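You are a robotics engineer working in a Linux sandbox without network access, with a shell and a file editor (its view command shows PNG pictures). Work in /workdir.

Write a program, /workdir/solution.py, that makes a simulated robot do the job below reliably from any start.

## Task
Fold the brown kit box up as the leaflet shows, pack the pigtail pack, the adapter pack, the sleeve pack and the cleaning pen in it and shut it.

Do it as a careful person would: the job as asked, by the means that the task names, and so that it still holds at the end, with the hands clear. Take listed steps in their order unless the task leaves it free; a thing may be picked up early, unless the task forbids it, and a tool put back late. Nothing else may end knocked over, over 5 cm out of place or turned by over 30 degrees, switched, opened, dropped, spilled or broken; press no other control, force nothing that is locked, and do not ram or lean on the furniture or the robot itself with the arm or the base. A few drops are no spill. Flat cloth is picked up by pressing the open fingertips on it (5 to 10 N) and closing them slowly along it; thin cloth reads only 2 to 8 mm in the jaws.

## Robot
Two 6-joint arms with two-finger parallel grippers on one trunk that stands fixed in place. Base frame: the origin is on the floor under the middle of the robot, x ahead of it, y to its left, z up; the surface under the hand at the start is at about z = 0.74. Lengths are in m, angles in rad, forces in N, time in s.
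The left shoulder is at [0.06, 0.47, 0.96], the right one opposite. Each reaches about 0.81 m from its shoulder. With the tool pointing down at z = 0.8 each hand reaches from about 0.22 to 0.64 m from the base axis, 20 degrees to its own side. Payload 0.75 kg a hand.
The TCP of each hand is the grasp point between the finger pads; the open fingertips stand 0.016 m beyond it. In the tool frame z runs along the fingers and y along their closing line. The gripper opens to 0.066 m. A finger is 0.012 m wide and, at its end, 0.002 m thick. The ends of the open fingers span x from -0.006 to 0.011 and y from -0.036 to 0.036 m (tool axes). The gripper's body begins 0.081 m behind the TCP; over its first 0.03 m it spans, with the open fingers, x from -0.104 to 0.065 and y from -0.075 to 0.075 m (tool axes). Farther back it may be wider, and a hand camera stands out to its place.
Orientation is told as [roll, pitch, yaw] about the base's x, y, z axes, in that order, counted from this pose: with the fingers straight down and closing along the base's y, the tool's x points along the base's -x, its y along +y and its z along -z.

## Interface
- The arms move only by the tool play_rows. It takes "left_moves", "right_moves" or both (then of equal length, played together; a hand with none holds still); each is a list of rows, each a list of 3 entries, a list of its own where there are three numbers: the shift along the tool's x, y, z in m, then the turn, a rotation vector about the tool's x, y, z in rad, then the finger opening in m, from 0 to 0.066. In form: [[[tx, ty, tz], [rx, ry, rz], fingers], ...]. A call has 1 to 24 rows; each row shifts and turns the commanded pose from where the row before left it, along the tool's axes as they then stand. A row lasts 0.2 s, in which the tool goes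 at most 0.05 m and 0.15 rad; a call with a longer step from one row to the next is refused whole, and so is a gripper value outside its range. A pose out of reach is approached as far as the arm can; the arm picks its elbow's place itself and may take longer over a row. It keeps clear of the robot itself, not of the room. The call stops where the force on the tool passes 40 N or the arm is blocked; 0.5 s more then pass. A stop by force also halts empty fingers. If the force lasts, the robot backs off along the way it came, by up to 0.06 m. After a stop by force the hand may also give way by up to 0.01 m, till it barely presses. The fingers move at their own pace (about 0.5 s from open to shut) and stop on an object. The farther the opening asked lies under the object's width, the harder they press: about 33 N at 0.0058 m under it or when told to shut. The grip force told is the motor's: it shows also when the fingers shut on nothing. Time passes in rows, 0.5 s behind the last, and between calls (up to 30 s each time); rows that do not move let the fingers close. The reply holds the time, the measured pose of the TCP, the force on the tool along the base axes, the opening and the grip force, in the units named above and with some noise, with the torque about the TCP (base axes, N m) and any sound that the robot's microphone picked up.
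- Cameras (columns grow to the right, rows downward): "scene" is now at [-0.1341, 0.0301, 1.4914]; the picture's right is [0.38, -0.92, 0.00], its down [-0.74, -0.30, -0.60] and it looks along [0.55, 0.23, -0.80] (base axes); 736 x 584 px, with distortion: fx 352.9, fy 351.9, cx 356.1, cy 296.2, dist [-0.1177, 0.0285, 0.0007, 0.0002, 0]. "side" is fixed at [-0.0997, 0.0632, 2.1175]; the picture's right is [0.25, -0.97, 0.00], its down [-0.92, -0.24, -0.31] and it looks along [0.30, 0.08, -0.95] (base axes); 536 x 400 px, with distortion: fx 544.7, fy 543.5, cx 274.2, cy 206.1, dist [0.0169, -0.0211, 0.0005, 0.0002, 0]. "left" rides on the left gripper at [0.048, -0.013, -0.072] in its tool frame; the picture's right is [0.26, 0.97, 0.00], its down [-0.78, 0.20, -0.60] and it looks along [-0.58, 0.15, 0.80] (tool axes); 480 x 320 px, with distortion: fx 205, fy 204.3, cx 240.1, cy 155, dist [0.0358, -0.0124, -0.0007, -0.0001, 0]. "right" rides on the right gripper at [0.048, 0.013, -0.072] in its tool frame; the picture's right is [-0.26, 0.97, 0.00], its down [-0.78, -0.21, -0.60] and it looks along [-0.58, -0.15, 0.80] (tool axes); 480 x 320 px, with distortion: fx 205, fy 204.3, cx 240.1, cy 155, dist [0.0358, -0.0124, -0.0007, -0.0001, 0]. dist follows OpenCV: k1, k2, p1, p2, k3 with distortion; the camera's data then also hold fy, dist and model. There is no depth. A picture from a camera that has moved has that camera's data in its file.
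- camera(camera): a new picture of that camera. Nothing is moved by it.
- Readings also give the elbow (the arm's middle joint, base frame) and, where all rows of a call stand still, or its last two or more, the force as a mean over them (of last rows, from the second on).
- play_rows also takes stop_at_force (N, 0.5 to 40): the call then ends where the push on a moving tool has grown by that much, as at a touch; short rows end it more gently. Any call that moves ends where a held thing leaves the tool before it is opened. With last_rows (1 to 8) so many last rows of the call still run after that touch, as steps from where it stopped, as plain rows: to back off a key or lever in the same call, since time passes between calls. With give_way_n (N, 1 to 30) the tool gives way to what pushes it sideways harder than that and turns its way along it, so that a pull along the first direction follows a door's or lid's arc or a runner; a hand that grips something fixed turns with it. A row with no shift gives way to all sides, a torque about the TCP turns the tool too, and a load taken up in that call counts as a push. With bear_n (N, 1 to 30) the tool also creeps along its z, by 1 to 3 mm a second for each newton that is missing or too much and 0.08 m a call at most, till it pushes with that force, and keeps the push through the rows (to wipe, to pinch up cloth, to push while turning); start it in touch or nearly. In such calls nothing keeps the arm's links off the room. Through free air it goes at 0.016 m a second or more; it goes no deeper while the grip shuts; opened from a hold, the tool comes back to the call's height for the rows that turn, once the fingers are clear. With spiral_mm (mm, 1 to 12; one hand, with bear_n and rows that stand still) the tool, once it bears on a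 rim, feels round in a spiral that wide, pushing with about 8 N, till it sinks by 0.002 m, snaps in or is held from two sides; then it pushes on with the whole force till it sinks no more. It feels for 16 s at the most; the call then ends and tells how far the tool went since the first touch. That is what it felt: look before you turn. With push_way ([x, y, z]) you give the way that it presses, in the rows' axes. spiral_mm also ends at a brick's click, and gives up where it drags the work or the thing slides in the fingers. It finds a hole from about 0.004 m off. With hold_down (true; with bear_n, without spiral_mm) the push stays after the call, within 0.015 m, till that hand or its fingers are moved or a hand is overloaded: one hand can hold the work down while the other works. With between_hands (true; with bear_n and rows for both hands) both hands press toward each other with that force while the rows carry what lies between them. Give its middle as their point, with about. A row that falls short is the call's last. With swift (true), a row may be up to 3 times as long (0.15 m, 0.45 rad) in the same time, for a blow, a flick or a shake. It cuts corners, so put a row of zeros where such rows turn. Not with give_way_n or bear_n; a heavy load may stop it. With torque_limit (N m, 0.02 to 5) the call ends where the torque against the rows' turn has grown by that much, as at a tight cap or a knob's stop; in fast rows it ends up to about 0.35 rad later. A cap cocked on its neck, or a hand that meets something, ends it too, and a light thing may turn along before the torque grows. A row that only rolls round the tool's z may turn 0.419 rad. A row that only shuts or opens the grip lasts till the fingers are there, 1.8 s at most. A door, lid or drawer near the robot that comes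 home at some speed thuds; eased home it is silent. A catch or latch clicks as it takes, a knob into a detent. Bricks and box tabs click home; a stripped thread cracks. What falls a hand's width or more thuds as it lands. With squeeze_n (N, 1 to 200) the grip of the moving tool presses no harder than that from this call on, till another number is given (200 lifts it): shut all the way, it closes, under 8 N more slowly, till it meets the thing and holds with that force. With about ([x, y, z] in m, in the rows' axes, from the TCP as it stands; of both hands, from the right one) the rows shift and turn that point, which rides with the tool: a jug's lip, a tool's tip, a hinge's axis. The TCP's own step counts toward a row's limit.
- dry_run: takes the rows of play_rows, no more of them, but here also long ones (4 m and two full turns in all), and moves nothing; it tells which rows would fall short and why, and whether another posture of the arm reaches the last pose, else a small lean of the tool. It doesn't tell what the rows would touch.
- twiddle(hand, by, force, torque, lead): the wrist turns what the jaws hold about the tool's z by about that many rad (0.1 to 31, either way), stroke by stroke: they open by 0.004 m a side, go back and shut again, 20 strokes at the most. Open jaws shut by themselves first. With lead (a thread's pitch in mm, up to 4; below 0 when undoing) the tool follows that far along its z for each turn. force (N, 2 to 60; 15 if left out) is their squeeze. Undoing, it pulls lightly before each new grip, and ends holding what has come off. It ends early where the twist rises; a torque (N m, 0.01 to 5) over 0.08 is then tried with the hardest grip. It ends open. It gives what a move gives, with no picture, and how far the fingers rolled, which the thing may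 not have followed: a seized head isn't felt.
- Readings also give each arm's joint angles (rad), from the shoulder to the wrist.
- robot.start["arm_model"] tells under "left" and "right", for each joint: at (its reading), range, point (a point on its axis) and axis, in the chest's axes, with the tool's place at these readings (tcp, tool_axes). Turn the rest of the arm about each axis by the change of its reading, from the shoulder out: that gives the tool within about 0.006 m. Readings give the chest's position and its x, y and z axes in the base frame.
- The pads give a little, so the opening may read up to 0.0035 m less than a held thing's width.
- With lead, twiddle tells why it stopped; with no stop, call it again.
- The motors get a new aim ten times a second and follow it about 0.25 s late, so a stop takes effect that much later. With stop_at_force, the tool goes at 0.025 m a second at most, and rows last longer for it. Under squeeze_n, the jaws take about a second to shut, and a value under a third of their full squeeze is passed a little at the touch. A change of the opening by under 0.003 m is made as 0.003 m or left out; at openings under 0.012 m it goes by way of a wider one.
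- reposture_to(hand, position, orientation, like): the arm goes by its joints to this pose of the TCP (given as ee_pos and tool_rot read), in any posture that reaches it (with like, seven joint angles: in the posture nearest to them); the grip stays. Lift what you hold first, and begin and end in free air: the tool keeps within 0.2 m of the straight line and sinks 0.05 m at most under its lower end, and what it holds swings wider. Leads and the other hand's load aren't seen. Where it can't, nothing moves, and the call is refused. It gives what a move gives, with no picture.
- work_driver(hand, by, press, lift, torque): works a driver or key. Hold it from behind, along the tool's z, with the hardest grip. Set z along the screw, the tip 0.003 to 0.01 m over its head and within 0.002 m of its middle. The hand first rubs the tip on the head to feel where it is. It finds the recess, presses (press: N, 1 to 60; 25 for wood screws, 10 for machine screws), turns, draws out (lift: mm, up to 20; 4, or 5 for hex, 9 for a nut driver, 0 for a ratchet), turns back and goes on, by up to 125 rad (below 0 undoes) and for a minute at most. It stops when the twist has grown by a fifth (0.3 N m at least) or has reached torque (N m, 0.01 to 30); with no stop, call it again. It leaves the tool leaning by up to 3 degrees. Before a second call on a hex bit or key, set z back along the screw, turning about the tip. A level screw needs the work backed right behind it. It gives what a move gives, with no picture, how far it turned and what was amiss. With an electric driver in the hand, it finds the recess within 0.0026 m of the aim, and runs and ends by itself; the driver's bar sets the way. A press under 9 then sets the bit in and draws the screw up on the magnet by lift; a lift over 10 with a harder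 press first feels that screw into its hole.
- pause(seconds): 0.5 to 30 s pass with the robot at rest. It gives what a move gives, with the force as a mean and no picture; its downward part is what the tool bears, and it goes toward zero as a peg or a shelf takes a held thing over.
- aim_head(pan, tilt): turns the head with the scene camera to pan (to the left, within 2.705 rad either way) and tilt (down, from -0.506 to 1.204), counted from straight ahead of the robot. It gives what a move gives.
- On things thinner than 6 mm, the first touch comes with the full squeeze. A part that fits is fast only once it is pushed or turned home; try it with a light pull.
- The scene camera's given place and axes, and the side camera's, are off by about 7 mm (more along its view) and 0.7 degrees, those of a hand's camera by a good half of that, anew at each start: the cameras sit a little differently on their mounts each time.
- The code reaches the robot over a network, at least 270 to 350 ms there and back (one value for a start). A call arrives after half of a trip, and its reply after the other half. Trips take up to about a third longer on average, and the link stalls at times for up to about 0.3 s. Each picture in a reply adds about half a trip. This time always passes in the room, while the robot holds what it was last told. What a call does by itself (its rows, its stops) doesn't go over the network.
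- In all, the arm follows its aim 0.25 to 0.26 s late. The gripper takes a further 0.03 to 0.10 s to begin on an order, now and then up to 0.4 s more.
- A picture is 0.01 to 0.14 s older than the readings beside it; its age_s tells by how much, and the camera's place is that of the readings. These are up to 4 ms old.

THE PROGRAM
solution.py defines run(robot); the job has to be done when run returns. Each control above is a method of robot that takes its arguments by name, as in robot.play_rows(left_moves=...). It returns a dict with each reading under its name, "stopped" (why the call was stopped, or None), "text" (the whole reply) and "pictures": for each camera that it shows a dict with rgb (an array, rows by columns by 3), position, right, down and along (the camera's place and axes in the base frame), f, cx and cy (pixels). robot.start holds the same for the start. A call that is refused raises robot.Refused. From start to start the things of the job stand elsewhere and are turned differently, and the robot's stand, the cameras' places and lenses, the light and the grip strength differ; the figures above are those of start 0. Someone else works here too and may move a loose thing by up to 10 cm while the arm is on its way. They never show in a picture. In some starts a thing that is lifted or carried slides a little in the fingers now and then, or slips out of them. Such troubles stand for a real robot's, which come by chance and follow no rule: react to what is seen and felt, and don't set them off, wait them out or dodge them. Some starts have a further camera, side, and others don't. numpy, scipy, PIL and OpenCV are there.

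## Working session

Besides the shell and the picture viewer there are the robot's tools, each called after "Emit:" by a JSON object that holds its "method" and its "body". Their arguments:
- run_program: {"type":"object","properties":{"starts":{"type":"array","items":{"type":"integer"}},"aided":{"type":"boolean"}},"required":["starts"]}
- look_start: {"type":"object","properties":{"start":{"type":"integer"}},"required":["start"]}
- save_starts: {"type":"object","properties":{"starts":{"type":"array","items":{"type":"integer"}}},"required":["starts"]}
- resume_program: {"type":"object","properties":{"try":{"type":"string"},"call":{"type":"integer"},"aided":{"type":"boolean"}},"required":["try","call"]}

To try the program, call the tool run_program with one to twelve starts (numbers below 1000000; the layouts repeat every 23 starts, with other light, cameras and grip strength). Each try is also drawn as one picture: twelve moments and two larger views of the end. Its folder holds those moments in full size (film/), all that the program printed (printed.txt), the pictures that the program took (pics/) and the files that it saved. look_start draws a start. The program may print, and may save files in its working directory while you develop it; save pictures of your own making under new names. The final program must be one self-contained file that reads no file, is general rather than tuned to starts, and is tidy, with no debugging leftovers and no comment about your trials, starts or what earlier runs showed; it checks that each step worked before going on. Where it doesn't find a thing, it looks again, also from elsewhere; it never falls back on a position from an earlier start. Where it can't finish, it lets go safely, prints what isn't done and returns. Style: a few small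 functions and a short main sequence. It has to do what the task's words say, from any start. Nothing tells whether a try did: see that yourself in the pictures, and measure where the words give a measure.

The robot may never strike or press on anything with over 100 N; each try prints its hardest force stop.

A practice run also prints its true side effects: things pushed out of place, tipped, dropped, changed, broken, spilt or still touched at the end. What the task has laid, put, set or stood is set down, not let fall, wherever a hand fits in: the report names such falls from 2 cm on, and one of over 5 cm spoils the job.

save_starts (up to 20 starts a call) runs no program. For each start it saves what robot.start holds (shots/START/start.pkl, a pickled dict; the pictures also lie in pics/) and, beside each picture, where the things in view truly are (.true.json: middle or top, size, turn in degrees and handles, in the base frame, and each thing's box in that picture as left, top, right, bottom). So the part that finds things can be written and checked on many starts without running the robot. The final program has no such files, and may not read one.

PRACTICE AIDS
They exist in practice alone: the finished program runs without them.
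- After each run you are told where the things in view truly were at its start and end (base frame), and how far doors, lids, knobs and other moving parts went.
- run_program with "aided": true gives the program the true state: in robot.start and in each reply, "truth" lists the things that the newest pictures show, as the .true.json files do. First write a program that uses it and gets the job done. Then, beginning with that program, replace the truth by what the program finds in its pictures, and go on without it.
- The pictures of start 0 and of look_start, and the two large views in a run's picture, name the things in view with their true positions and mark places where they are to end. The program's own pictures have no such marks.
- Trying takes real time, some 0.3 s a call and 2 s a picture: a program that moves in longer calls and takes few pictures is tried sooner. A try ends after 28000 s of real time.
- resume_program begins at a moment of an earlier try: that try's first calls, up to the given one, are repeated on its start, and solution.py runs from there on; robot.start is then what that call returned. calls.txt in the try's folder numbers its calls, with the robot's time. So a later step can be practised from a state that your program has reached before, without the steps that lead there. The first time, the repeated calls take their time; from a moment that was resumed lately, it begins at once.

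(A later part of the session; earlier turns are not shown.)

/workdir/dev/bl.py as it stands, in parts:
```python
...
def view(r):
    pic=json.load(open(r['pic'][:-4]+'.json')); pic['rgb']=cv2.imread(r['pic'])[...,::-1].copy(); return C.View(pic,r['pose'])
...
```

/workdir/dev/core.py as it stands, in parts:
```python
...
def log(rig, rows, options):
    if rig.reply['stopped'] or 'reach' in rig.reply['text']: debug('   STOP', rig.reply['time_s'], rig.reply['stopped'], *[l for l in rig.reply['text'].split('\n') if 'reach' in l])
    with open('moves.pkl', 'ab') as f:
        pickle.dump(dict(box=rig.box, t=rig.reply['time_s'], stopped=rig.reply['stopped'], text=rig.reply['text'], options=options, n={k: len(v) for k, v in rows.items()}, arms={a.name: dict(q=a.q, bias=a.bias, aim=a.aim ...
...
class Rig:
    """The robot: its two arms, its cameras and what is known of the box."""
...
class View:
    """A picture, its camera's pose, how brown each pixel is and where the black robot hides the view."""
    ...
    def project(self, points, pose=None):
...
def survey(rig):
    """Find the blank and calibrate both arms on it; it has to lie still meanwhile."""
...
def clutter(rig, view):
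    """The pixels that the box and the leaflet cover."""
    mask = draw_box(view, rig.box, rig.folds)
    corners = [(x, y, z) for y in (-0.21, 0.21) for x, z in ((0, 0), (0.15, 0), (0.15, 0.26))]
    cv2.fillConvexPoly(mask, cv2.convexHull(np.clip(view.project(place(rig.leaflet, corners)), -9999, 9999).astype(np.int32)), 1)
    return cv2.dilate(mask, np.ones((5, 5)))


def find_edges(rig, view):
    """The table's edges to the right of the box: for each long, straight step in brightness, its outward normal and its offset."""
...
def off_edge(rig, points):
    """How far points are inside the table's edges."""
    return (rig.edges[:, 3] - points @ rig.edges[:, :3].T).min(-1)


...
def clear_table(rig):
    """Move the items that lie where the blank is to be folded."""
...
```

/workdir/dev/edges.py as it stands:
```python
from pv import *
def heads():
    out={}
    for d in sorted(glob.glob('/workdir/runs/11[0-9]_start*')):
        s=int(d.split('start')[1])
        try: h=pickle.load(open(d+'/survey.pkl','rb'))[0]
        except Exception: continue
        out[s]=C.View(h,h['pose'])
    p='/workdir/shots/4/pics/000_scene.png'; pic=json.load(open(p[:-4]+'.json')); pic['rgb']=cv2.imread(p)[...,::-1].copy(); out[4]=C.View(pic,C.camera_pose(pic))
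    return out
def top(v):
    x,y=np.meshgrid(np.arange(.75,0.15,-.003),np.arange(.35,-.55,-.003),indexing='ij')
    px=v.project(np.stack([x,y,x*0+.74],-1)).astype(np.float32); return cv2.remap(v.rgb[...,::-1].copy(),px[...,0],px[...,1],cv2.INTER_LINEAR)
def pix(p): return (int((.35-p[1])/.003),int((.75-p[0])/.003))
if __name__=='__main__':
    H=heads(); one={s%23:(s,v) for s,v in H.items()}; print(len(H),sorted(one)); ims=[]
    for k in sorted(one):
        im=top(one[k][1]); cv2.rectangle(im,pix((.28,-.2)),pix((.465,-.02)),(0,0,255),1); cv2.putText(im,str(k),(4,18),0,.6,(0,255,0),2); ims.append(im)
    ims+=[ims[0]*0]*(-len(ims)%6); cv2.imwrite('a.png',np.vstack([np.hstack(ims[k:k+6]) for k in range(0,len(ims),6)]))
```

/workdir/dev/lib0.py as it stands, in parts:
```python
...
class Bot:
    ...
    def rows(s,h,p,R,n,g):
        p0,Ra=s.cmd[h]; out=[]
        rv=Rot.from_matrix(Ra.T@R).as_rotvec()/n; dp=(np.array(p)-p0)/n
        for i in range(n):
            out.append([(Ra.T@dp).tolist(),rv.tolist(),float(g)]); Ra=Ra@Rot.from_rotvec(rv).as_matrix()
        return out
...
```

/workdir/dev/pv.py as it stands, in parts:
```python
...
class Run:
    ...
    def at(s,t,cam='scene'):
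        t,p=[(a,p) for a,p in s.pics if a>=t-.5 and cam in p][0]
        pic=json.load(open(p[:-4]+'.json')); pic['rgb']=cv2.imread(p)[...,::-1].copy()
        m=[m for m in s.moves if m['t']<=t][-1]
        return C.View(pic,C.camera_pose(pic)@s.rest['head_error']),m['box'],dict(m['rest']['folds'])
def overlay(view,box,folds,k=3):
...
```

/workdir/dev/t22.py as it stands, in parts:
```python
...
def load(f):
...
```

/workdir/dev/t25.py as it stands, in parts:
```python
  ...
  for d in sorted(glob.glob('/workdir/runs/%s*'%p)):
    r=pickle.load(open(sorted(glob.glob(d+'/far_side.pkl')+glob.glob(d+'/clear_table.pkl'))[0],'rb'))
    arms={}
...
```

```bash
cd /workdir/dev; cat > t32.py <<'E'
from pv import *
from edges import top,pix
from scipy.ndimage import uniform_filter1d
def new(rig, view):
    X,Y,Z,TABLE,heading,sample=C.X,C.Y,C.Z,C.TABLE,C.heading,C.sample
    light, covered = np.log(view.colour.sum(2) + 30), C.clutter(rig, view) + view.hidden
    middle, offsets, edges = np.array([0.42, -0.05, TABLE]), np.arange(0.03, 0.45, 0.004), []
    for bearing in np.arange(-160, -19, 1.5):
        out = heading(bearing)
        lines = middle + offsets[:, None, None] * out + np.arange(-0.25, 0.25, 0.01)[:, None] * heading(bearing + 90)
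        inner, outer = view.project(lines - 0.005 * out), view.project(lines + 0.005 * out)
        seen = sample(covered, inner, 1) + sample(covered, outer, 1) == 0
        steps = np.tanh((sample(light, inner) - sample(light, outer)) / S) * seen
        best = np.abs(np.lib.stride_tricks.sliding_window_view(steps, W, 1).sum(2)).max(1)
        edges += [np.r_[out, middle @ out + offset] for offset in offsets[best > T]]
    return np.array(edges + [np.r_[-Y, 1]])
W,T,S=int(sys.argv[1]),float(sys.argv[2]),float(sys.argv[3])
x,y=np.meshgrid(np.arange(.75,0.15,-.003),np.arange(.35,-.55,-.003),indexing='ij'); G=np.stack([x,y,x*0+.74],-1)
work=(x>.23)&(x<.64)&(y>-.32)&(y<.1)
ims=[]; rows=[]
for d in sorted(glob.glob('/workdir/runs/11[8-9]_start*')+glob.glob('/workdir/runs/12[0-3]_start*')):
    try: h=pickle.load(open(d+'/survey.pkl','rb'))[0]; r=pickle.load(open(d+'/clear_table.pkl','rb'))['rest']
    except Exception: continue
    rig=C.Rig.__new__(C.Rig); rig.__dict__.update(r); v=C.View(h,h['pose']@r['head_error']); s=int(d.split('start')[1])
    M=[]
    for f in (C.find_edges,new): rig.edges=f(rig,v); M.append(C.off_edge(rig,G)>0)
    rows.append((s%23,s,*(int(100*(m&work).sum()/work.sum()) for m in M)))
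    if s%23==4 or abs(rows[-1][2]-rows[-1][3])>2:
        im=top(v)
        for m,c in zip(M,((255,0,0),(0,0,255))): cv2.drawContours(im,cv2.findContours(m.astype(np.uint8),0,1)[0],-1,c,1)
        cv2.putText(im,str(rows[-1]),(4,18),0,.5,(0,255,0),1); ims.append(im)
print(sorted(rows)); ims=ims[:15]; ims+=[ims[0]*0]*(-len(ims)%5); cv2.imwrite('a.png',np.vstack([np.hstack(ims[k:k+5]) for k in range(0,len(ims),5)]))
E
python3 t32.py 24 18 0.05
```

```text
[(0, 161, 83, 81), (0, 184, 82, 80), (1, 139, 93, 91), (1, 162, 93, 92), (1, 185, 93, 91), (2, 140, 93, 54), (2, 163, 92, 56), (3, 141, 100, 75), (3, 164, 100, 88), (4, 142, 74, 74), (4, 165, 74, 73), (4, 188, 74, 73), (4, 211, 74, 74), (4, 234, 78, 74), (5, 143, 100, 100), (5, 166, 100, 69), (6, 144, 91, 89), (6, 167, 92, 90), (7, 145, 93, 91), (7, 168, 93, 90), (8, 146, 100, 100), (8, 169, 100, 100), (9, 147, 100, 70), (9, 170, 100, 66), (10, 148, 81, 79), (10, 171, 80, 78), (11, 149, 100, 100), (11, 172, 100, 100), (12, 150, 100, 100), (12, 173, 100, 100), (13, 151, 92, 91), (13, 174, 92, 90), (14, 152, 100, 100), (14, 175, 100, 100), (15, 153, 92, 91), (15, 176, 92, 90), (16, 154, 100, 76), (16, 177, 100, 76), (17, 155, 80, 78), (17, 178, 81, 79), (18, 156, 82, 80), (18, 179, 81, 79), (19, 157, 93, 92), (19, 180, 93, 92), (20, 158, 92, 90), (20, 181, 92, 90), (21, 159, 100, 100), (21, 182, 100, 100), (22, 160, 82, 71), (22, 183, 81, 70)]
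```

View /workdir/dev/a.png

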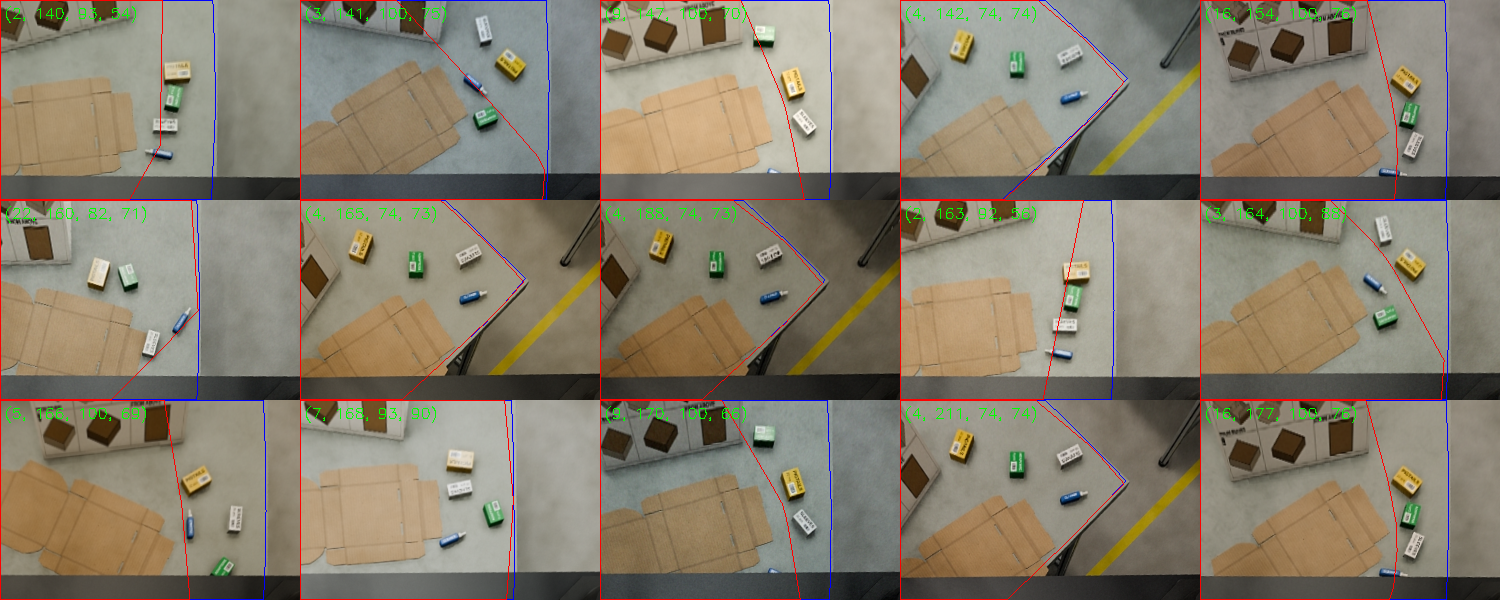

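```bash
cd /workdir/dev; cat > t33.py <<'E'
from pv import *
X,Y,Z,TABLE,heading,sample=C.X,C.Y,C.Z,C.TABLE,C.heading,C.sample
x,y=np.meshgrid(np.arange(.62,0.24,-.02),np.arange(.1,-.33,-.02),indexing='ij'); G=np.stack([x,y,x*0+.74],-1).reshape(-1,3)
res={}
for d in sorted(glob.glob('/workdir/runs/11[8-9]_start*')+glob.glob('/workdir/runs/12[0-3]_start*')):
    try: h=pickle.load(open(d+'/survey.pkl','rb'))[0]; r=pickle.load(open(d+'/clear_table.pkl','rb'))['rest']
    except Exception: continue
    rig=C.Rig.__new__(C.Rig); rig.__dict__.update(r); view=C.View(h,h['pose']@r['head_error']); s=int(d.split('start')[1])
    rig.edges=C.find_edges(rig,view)
    if s==234: rig.edges=np.vstack([rig.edges,pickle.load(open('/workdir/runs/122_start211/clear_table.pkl','rb'))['rest']['edges']])
    inside=G[C.off_edge(rig,G)>0.03]
    light, covered = np.log(view.colour.sum(2) + 30), C.clutter(rig, view) + view.hidden
    middle, offsets = np.array([0.42, -0.05, TABLE]), np.arange(0.03, 0.45, 0.004)
    for bearing in np.arange(-160, -19, 1.5):
        out = heading(bearing)
        lines = middle + offsets[:, None, None] * out + np.arange(-0.25, 0.25, 0.01)[:, None] * heading(bearing + 90)
        inner, outer = view.project(lines - 0.005 * out), view.project(lines + 0.005 * out)
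        seen = sample(covered, inner, 1) + sample(covered, outer, 1) == 0
        false=offsets<((inside-middle)@out).max()
        for S in (.03,.06):
          steps = np.tanh((sample(light, inner) - sample(light, outer)) / S) * seen
          for W in (24,28,32,36):
            best = np.abs(np.lib.stride_tricks.sliding_window_view(steps, W, 1).mean(2)).max(1)
            e=res.setdefault((S,W),dict(false={},true={}))
            e['false'][s]=max(e['false'].get(s,0),best[false].max(initial=0))
            if s%23==4 and abs(bearing+44)<6: e['true'][s]=max(e['true'].get(s,0),best[(offsets<.32)&~false].max())
for k,e in res.items(): print(k,'false',np.round(sorted(e['false'].values())[-5:],2),'true',np.round(list(e['true'].values()),2))
E
python3 t33.py
```

```text
(0.03, 24) false [0.94 0.95 0.95 0.98 0.99] true [1.   0.99 1.   1.   0.98]
(0.03, 28) false [0.87 0.88 0.92 0.93 0.94] true [1.   0.99 1.   1.   0.97]
(0.03, 32) false [0.85 0.86 0.87 0.87 0.88] true [1.   0.99 1.   1.   0.96]
(0.03, 36) false [0.77 0.78 0.78 0.78 0.8 ] true [1.   0.99 1.   1.   0.96]
(0.06, 24) false [0.84 0.84 0.85 0.89 0.93] true [0.95 0.93 0.98 0.98 0.87]
(0.06, 28) false [0.75 0.78 0.8  0.82 0.85] true [0.94 0.93 0.98 0.97 0.84]
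(0.06, 32) false [0.73 0.73 0.73 0.74 0.76] true [0.93 0.9  0.98 0.96 0.81]
(0.06, 36) false [0.64 0.66 0.66 0.67 0.67] true [0.93 0.89 0.98 0.95 0.81]
```

```bash
cd /workdir; ls src dev old; wc -l src/*.py; cat src/59_moves.py src/60_fold.py
```

```text
dev:
E0.pkl
a.png
ajar7.pkl
at.py
b.png
bench.pkl
bench.py
bl.py
core.py
cp.sh
creased7.pkl
e1.py
e10.py
e11.py
e12.py
e13.py
e14.py
e15.py
e16.py
e17.py
e18.py
e19.py
e2.py
e20.py
e21.py
e22.py
e23.py
e24.py
e25.py
e26.py
e27.py
e28.py
e29.py
e3.py
e30.py
e31.py
e32.py
e33.py
e34.py
e35.py
e36.py
e37.py
e38.py
e4.py
e40.py
e41.py
e42.py
e43.py
e44.py
e45.py
e46.py
e47.py
e48.py
e49.py
e5.py
e50.py
e51.py
e52.py
e6.py
e7.py
e8.py
e9.py
ears7.pkl
ed.py
edge.json
edges.py
fake.py
fits7.pkl
fk.py
fmax.py
free.pkl
geo.py
go.py
grip.py
h.py
held7.pkl
it.py
k.py
l
lay.json
lay.py
layouts.png
leaf.json
left7.pkl
lf.py
lf2.py
lg.sh
lib0.py
lidheld7.pkl
m.py
moves.py
mv.py
near7.pkl
ov.py
ov0.png
ov1.png
packed7.pkl
peek.py
pinned7.pkl
pv.py
raised7.pkl
reach.py
rig7.pkl
right7.pkl
rolled7.pkl
sheet.py
sides7.pkl
slides.pkl
sum.sh
t.py
t10.py
t11.py
t12.py
t13.py
t14.py
t15.py
t16.py
t17.py
t18.py
t19.py
t2.py
t20.py
t21.py
t22.py
t23.py
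t24.py
t25.py
t26.py
t27.py
t28.py
t29.py
t3.py
t30.py
t31.py
t32.py
t33.py
t4.py
t5.py
t6.py
t7.py
t8.py
t9.py
tail.sh
tr.py
tray7.pkl
u.py
v.py
v1.py
wings7.pkl
x.py
y.py

old:
solution_118.py
src_079
src_098
src_102
src_118
src_121
src_122
src_123

src:
05_debug.py
10_geom.py
20_arm.py
30_view.py
40_blank.py
45_box.py
50_survey.py
55_items.py
58_room.py
59_moves.py
60_fold.py
65_front.py
70_pack.py
75_close.py
80_main.py
   56 src/05_debug.py
  101 src/10_geom.py
  263 src/20_arm.py
   53 src/30_view.py
  142 src/40_blank.py
  139 src/45_box.py
   57 src/50_survey.py
  132 src/55_items.py
   81 src/58_room.py
  160 src/59_moves.py
  177 src/60_fold.py
  155 src/65_front.py
  209 src/70_pack.py
  152 src/75_close.py
   40 src/80_main.py
 1917 total


# ---------------------------------------------------------------- moves about the box (lengths in mm, angles in degrees)

def spot(base, point, rotation, side=0.0):
    """The tool pose with the fingertips, or a point aside of them, at a point of a frame."""
    return base @ tip_at(np.divide(point, 1000), rotation, side / 1000)


def pushing(pose, base, force, grip=None):
    return Mark(pose, base[:3, :3] @ force, grip)


def raised(pose, height):
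    """The pose straight above, with the fingertips at least so high over the table."""
    return frame(pose[:3, :3], pose[:3, 3] + Z * max(0, TABLE + height / 1000 - place(pose, Z * TIP)[2]))


def handy(arm, *poses):
    """The spin, none or half a turn, with which the wrist does not roll to its end in some poses."""
    rolls = [np.pi if q is None else abs(q[5]) for q in map(arm.posture, poses)]
    return 180 * (max(rolls) > 2.85)


def work(rig, arm, marks, step, **options):
    """Take one hand through marks, by so many mm a row."""
    if not rig.move({arm: marks}, step / 1000, **options):
        raise Failed(f"the {arm.name} hand was stopped: {rig.reply['stopped']}")


def set_grip(rig, arm, opening, squeeze=200):
    arm.grip = min(opening / 1000, OPEN)
    rig.move({arm: [Mark(arm.goal, arm.push)]}, wait=2 if squeeze == 200 else 8, squeeze_n=squeeze)


def let_go(rig, arm):
    """Ease off what a hand presses on."""
    if arm.push.any():
        work(rig, arm, [arm.goal, frame(position=0.01 * Z) @ arm.goal], 5)


def hop(rig, arm, pose, grip, height=85):
    """Go up, over and down to a pose."""
    let_go(rig, arm)
    rig.go(arm, raised(arm.goal, height))
    rig.go(arm, raised(pose, height), grip=grip)
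    work(rig, arm, [pose], 16)
    arm.learn()


def backed(pose, distance):
    return pose @ frame(position=-distance * Z)


def release(rig, arm, grip):
    """Stop pushing, open the fingers and draw them back."""
    if arm.push.any():
        work(rig, arm, [arm.goal], 5)
    set_grip(rig, arm, 1000 * grip)
    rig.go(arm, backed(arm.goal, 0.025), raised(backed(arm.goal, 0.025), 90), step=0.02)


def aside(rig, arm):
    """Take a hand out of the way."""
    let_go(rig, arm)
    if np.linalg.norm(between(arm.goal, parked(arm))) > 0.05:
        rig.go(arm, raised(arm.goal, 110), parked(arm))


def withdraw(rig):
    """Let go and take both hands away, last the one that holds the box down."""
    for arm in sorted(rig.arms, key=lambda arm: -arm.push[2]):
        with suppress(Failed, rig.robot.Refused):
            if arm.goal[2, 3] < TABLE + 0.12:
                release(rig, arm, arm.width + 0.02 * (arm.width > 0.001))
        with suppress(Failed, rig.robot.Refused):
            aside(rig, arm)


def other(rig, arm):
    return rig.left if arm is rig.right else rig.right


class Hold(NamedTuple):
    """Where and how a hand presses the box on the table with shut fingertips."""
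    hand: str
    point: tuple
    rotation: np.ndarray
    force: float = 20

    def on(self, rig):
        return getattr(rig, self.hand), spot(np.eye(4), self.point, self.rotation), 0

    def pose(self, rig, box):
        """The tool's pose for a pose of the box, in another attitude where the hand has no room."""
        tip = place(box, np.divide(self.point, 1000))
        rotation = reaching(rig, getattr(rig, self.hand), [tip], box[:3, :3] @ self.rotation)
        if rotation is None:
            raise Failed(f"the {self.hand} hand does not reach the box")
        return tip_at(tip, rotation)


def press(rig, arm, pose, force):
    """Press down at a pose; the second half of the force is set by what the first half reads."""
    work(rig, arm, [Mark(pose, arm.push), Mark(pose, -force / 2 * Z)], 4, wait=1)
    more = np.clip(force + 4 - arm.force[2], -4, force / 2 + 2)
    work(rig, arm, [Mark(pose, arm.push - more * Z)], 4)
    debug('   pressed', arm.name, force, round(more, 1), arm.force)


def hold(rig, how):
    """Press on the box, after a last look from just above whether it is still there."""
    arm = getattr(rig, how.hand)
    for _ in range(3):
        hop(rig, arm, frame(position=0.014 * Z) @ how.pose(rig, rig.box), 0, max(85, how.point[2] + 50))
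        if locate(rig) < 0.015:
            return press(rig, arm, spot(rig.box, how.point, rig.box[:3, :3].T @ arm.goal[:3, :3]), how.force)
    raise Failed("the box does not stay in its place")


def brace(rig, arm, base, force=7):
    """Let a hand that presses on the card lean against a push that will come toward a crease."""
    work(rig, arm, [Mark(arm.goal, arm.push[2] * Z + force * base[:3, 0])], 4, wait=1)
    work(rig, arm, [Mark(arm.goal, arm.push + np.clip(0.7 * (arm.force[2] - 24), -4, 6) * Z)], 4)


def slide(rig, holds, target):
    """Draw the box to a pose with the hands that press on it. The soft arms lag, and catch up as they ease off."""
    way, paths = between(rig.box, target), {}
    parts = np.linspace(0, 1, 2 + int((np.linalg.norm(way[3:]) + 0.25 * abs(way[2])) / 0.008))
    for how in holds:
        arm = getattr(rig, how.hand)
        tips = np.array([fingertips(rig.box @ nudge(way * part) @ np.linalg.solve(rig.box, arm.goal)) for part in parts])
        turning = between(arm.goal, how.pose(rig, target))[:3]
        poses = [tip_at(tip, arm.goal[:3, :3] @ turn(turning * part)) for tip, part in zip(tips, parts)]
        pushes = arm.push[2] * (Z - 0.2 * unit(np.gradient(tips, axis=0)))
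        paths[arm] = [*map(Mark, poses, pushes), *(Mark(poses[-1], part * pushes[-1]) for part in np.linspace(1, 0.1, 10))]
    rig.move(paths, 0.012)
    for arm in paths:
        debug('   lag', arm.name, (1000 * (fingertips(arm.goal) - fingertips(arm.pose))).round(), target[:2, 3], np.degrees(yaw_of(target)).round())
        let_go(rig, arm)
    rig.box = target


def bring(rig, site, holder, helper=None, within=0.007):
    """Slide the box to a site and hold it there. It takes a second hand to turn it."""
    rig.site, rig.holder = site, holder
    hold(rig, holder)
    for _ in range(4):
        target = station(rig, site, helper is not None)
        if abs(between(rig.box, target)[2]) > np.radians(4):
            hold(rig, helper)
            slide(rig, [holder, helper], target)
            aside(rig, getattr(rig, helper.hand))
        elif off_site(rig, site) > within:
            slide(rig, [holder], station(rig, site))
        else:
            return
        hold(rig, holder)
    require(off_site(rig, site) < 0.02, "the box could not be slid")


# ---------------------------------------------------------------- folding a panel that lies flat

def crease_frame(box, name, along=0):
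    """The frame on the table under a flat panel's hinge, with x across the panel."""
    _, point, bearing, _ = PANELS[name]
    return box @ frame(turn(Z * np.radians(bearing)), np.r_[point, 0] / 1000) @ frame(position=Y * along / 1000)


def sprung_back(angle):
    """The angle that a crease keeps after it was bent to an angle."""
    return 0.57 * (angle - 11)


def finger(base, attitude, x, z, lean=5, push=(0, 0, 0), grip=56, outer=1):
    """The mark for the outer (or the inner) fingertip at a point of a crease's frame, leant from an attitude toward the hinge."""
    rotation = turn(Y * np.radians(lean)) @ attitude
    return pushing(spot(base, (x, 0, z), rotation, outer * grip / 2 * np.sign(rotation[0, 1])), base, push, grip / 1000)


def at_edge(arm, name, width, spin, along=0):
    """What a site has to leave room for if a panel is to be lifted there."""
    return arm, finger(crease_frame(np.eye(4), name, along), tool(spin), width + 8, 0).pose, 0.056, 11


def stroke(rig, arm, base, attitude, lean, width, angle, force, push):
    """Bear on a panel's edge with one finger and carry it up without a halt. Tells whether the finger still feels it."""
    mark, outside = partial(finger, base, attitude, lean=lean), arm.goal
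    seat = [mark(width, -0.5, push=(-part * force, 0, -3)) for part in (0, 1)]
    work(rig, arm, [Mark(frame(position=-0.0125 * Z) @ outside, -3 * Z), *seat], 4, wait=1)
    shift = np.clip(1000 * (place(arm.pose, Z * TIP) - place(arm.goal, Z * TIP)) @ base[:3, 0] + 1.5, -10, 0)
    snap(rig, 'seated gf %.1f shift %.1f' % (arm.grip_force, shift), arm, base, ())
    arc = np.linspace(0, angle, angle // 4)[1:]
    work(rig, arm, [mark(width * cos(a) + shift, width * sin(a), push=(-np.interp(a, (22, 36), (force, push)), 0, 0)) for a in arc], 8)
    kept = arm.grip_force > 0.6
    snap(rig, 'lifted gf %.1f' % arm.grip_force, arm, base, ())
    work(rig, arm, [mark(width * cos(angle) + shift, width * sin(angle)), frame(position=Z * (width * sin(angle) - 12) / 1000) @ outside, outside], 10)
    return kept


def lift(rig, arm, name, width, attitude, along=0, angle=44, lean=5, clear=9, push=6):
    """Lift a panel's edge so that its crease sets a little; the other hand holds the box down."""
    for force in (10.7, 11, 12, 12, 14, 14):
        brace(rig, other(rig, arm), crease_frame(rig.box, name))
        locate(rig)
        base = crease_frame(rig.box, name, along)
        hop(rig, arm, finger(base, attitude, width + clear, 12, lean).pose, 0.056)
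        if stroke(rig, arm, base, attitude, lean, width, angle, force, push):
            return snap(rig, 'set', arm, base)
        rig.go(arm, raised(arm.goal, 85))
        bring(rig, rig.site, rig.holder, within=0.01)
    raise Failed(f"the {name} could not be lifted")


def push_over(rig, arm, base, width, attitude, angle, leans):
    """Get a finger under a lifted panel and push it round its hinge. Tells whether the finger felt it when about upright."""
    mark = partial(finger, base, attitude)

    def under(a, force=3):
        radius = width - min(0.3 * a, 11)
        x, z = radius * cos(a) + 1.5 * sin(a), 1.5 + radius * sin(a) - 1.5 * cos(a)
        push = -force * sin(a) - np.interp(a, (30, 60), (6, 0)) * (force > 0), 0, force * cos(a) * (a > 10)
        return mark(x, max(z, 3), np.interp(a, (0, angle), leans), push)

    angles = np.linspace(0, angle, angle // 8)
    arc, upright = [under(a) for a in angles], np.sum(angles + leans[1] < 125)
    work(rig, arm, [mark(width + 10, 3, leans[0]), mark(width, 2, leans[0], (0, 0, -2))] + arc[:upright], 8, wait=1)
    felt = arm.grip_force > 0.35
    snap(rig, 'upright gf %.1f' % arm.grip_force, arm, base, ())
    if felt:
        work(rig, arm, arc[upright:] + [under(angle, 9)] * (angle > 160), 8, wait=1)
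    snap(rig, 'folded gf %.1f' % arm.grip_force, arm, base)
    start = angle if felt else angles[upright - 1]
    work(rig, arm, [under(a, 0) for a in np.linspace(start, 0.5 * angle, 6)] + [mark(width * cos(0.5 * angle) + 22, width - 8, leans[0])], 12)
    return felt


def fold(rig, arm, name, width, spin, angle, along=(0, 0), roll=0, leans=(8, 8)):
    """Lift a flat panel at one place along its crease, and push it over at another."""
    def pushed():
        return push_over(rig, arm, crease_frame(rig.box, name, along[1]), width, tool(spin + half, roll, -spin), angle, leans)

    ajar, half = name in rig.folds, handy(arm, finger(crease_frame(rig.box, name), tool(spin), width, 0).pose)
    if ajar:
        hop(rig, arm, finger(crease_frame(rig.box, name, along[1]), tool(spin + half), width + 10, 12).pose, 0.056)
    if not (ajar and pushed()):
        lift(rig, arm, name, width, tool(spin + half), along[0])
        rig.folds[name] = 20
        locate(rig)
        require(pushed(), f"the {name} slipped off the finger")
    rig.folds[name] = sprung_back(angle)
    aside(rig, arm)
    snap(rig, name, arm)


# ---------------------------------------------------------------- sides and ears

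FRONT_END = Hold("right", (0, -178, 6), tool(-10, 38, 80), 16)
FLOOR_FRONT = Hold("right", (0, -72, 6), tool(-10, 38, 80))
FLOOR_BACK = Hold("left", (0, 72, 6), tool(-20, 38, -110))
BACK_WALL = Hold("left", (70, 120, 6), tool(0, 20, -90), 14)


def rear_hold(rig, site):
    """The left hand's hold behind the tray: on the lid, but nearer where the lid is or will be under the robot's platform."""
    boxes = rig.box, station(rig, site, True)
    free = [point for point in ((0, 230, 6), (55, 190, 6)) if all(place(box, np.divide(point, 1000))[0] > 0.25 for box in boxes)]
    return Hold("left", free[0] if free else (55, 125, 6), tool(0, 25, -90), 14)


def side_site(rig, end):
    """Where a side is raised: by the left hand, or else by the right where only that has room."""
    s, x = ENDS[end], 0.372 - 0.027 * ENDS[end]
    usual = Site(x, 0.195, [at_edge(rig.left, end + " side", 53, 90 * s, 20 * s), FLOOR_FRONT.on(rig)])
    swapped = Site(x, 0.195, [at_edge(rig.right, end + " side", 68, -90 * s, -20 * s), FLOOR_BACK.on(rig)])
    return max(usual, swapped, key=lambda site: min(site.room(rig, station(rig, site, True)), 0))


def place_blank(rig):
    bring(rig, side_site(rig, "far"), FRONT_END, BACK_WALL)


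def raise_side(rig, end):
    site = side_site(rig, end)
    arm = site.hands[0][0]
    s, holds = (ENDS[end], (FLOOR_FRONT, rear_hold(rig, site))) if arm is rig.left else (-ENDS[end], (FLOOR_BACK, FRONT_END))
    aside(rig, arm)
    bring(rig, site, *holds)
    fold(rig, arm, end + " side", 53.2, 90 * s, 140, (-20 * s, 20 * s))


def fold_ear(rig, arm, sx, sy, angle):
    """Sweep an ear round with one finger, then squeeze it toward its side so that it stays in."""
    def behind(a, upright, gap, grip, half=0):
        up, inward = np.array([sx * cos(upright), 0, sin(upright)]), np.array([-sx * sin(upright), 0, cos(upright)])
        way, back = cos(a) * sy * Y + sin(a) * inward, sin(a) * sy * Y - cos(a) * inward
        point = np.array([sx * 91.5, sy * 88.2, 1.5]) + 26 * up + 35 * way + gap * back
        return Mark(spot(rig.box, point, tool(sx * sy * min(a * 2 / 3, 90) + half), cos(half) * sy * grip / 2), grip=grip / 1000)

    half = handy(arm, *(behind(a, 72, 9, 40).pose for a in np.linspace(0, angle, 8)))
    hop(rig, arm, behind(0, 72, 33, 66, half).pose, OPEN)
    stages = np.array([(0, 72, 16, 66), (90, 72, 9, 62), (135, 78, 4, 40), (150, 86, 3, 26), (168, 90, 2, 13)])
    sweep = [behind(a, *(np.interp(a, stages[:, 0], s) for s in stages.T[1:]), half) for a in np.linspace(0, angle, angle // 11)]
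    rig.move({arm: sweep}, 0.009, wait=1)
    snap(rig, 'ear', arm)
    work(rig, arm, [sweep[-3], raised(sweep[-3].pose, 70)], 8)


def ear_shows(rig, view, name):
    """Whether an ear's top edge draws a line over the floor, as it does once the ear is folded in."""
    edge = np.array([(143, y, 1.5) for y in range(105, 128, 2)]) * (*np.sign(PANELS[name][1]), 1) / 1000
    light, contrasts = np.log(view.colour.sum(2) + 30), []
    for angle in range(50, 106, 3):
        pixels = view.project(place(panel_poses(rig.box, {**rig.folds, name: angle})[name], edge))
        across = np.arange(-2, 2.1, 0.5)[:, None] * unit(pixels[-1] - pixels[0])[::-1] * (1, -1)
        contrasts.append(np.median(np.ptp(sample(light, pixels[:, None] + across), axis=1)))
    debug('   ear', name, round(max(contrasts), 2))
    return max(contrasts) > 0.35


def fold_ears(rig):
    ears = {f"{end} {part} ear": angle for part, angle in (("front", 122), ("back", 170)) for end in ENDS}
    for name, angle in ears.items():
        sx, sy = np.sign(PANELS[name][1])
        site = Site(0.36, 0.195, [FRONT_END.on(rig), (rig.left, spot(np.eye(4), (131 * sx, 90 * sy, 20), tool()), OPEN)])
        if off_site(rig, site) > 0.02 or rig.holder is not FRONT_END or not rig.right.push.any():
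            aside(rig, rig.left)
            bring(rig, site, FRONT_END, rear_hold(rig, site))
        locate(rig)
        fold_ear(rig, rig.left, sx, sy, angle)
        rig.folds[name] = sprung_back(angle)
    withdraw(rig)
    snap(rig, 'ears', rig.left)
    locate(rig)
    view = rig.look()
    require(all(ear_shows(rig, view, name) for name in ears), "an ear is not folded in")
```

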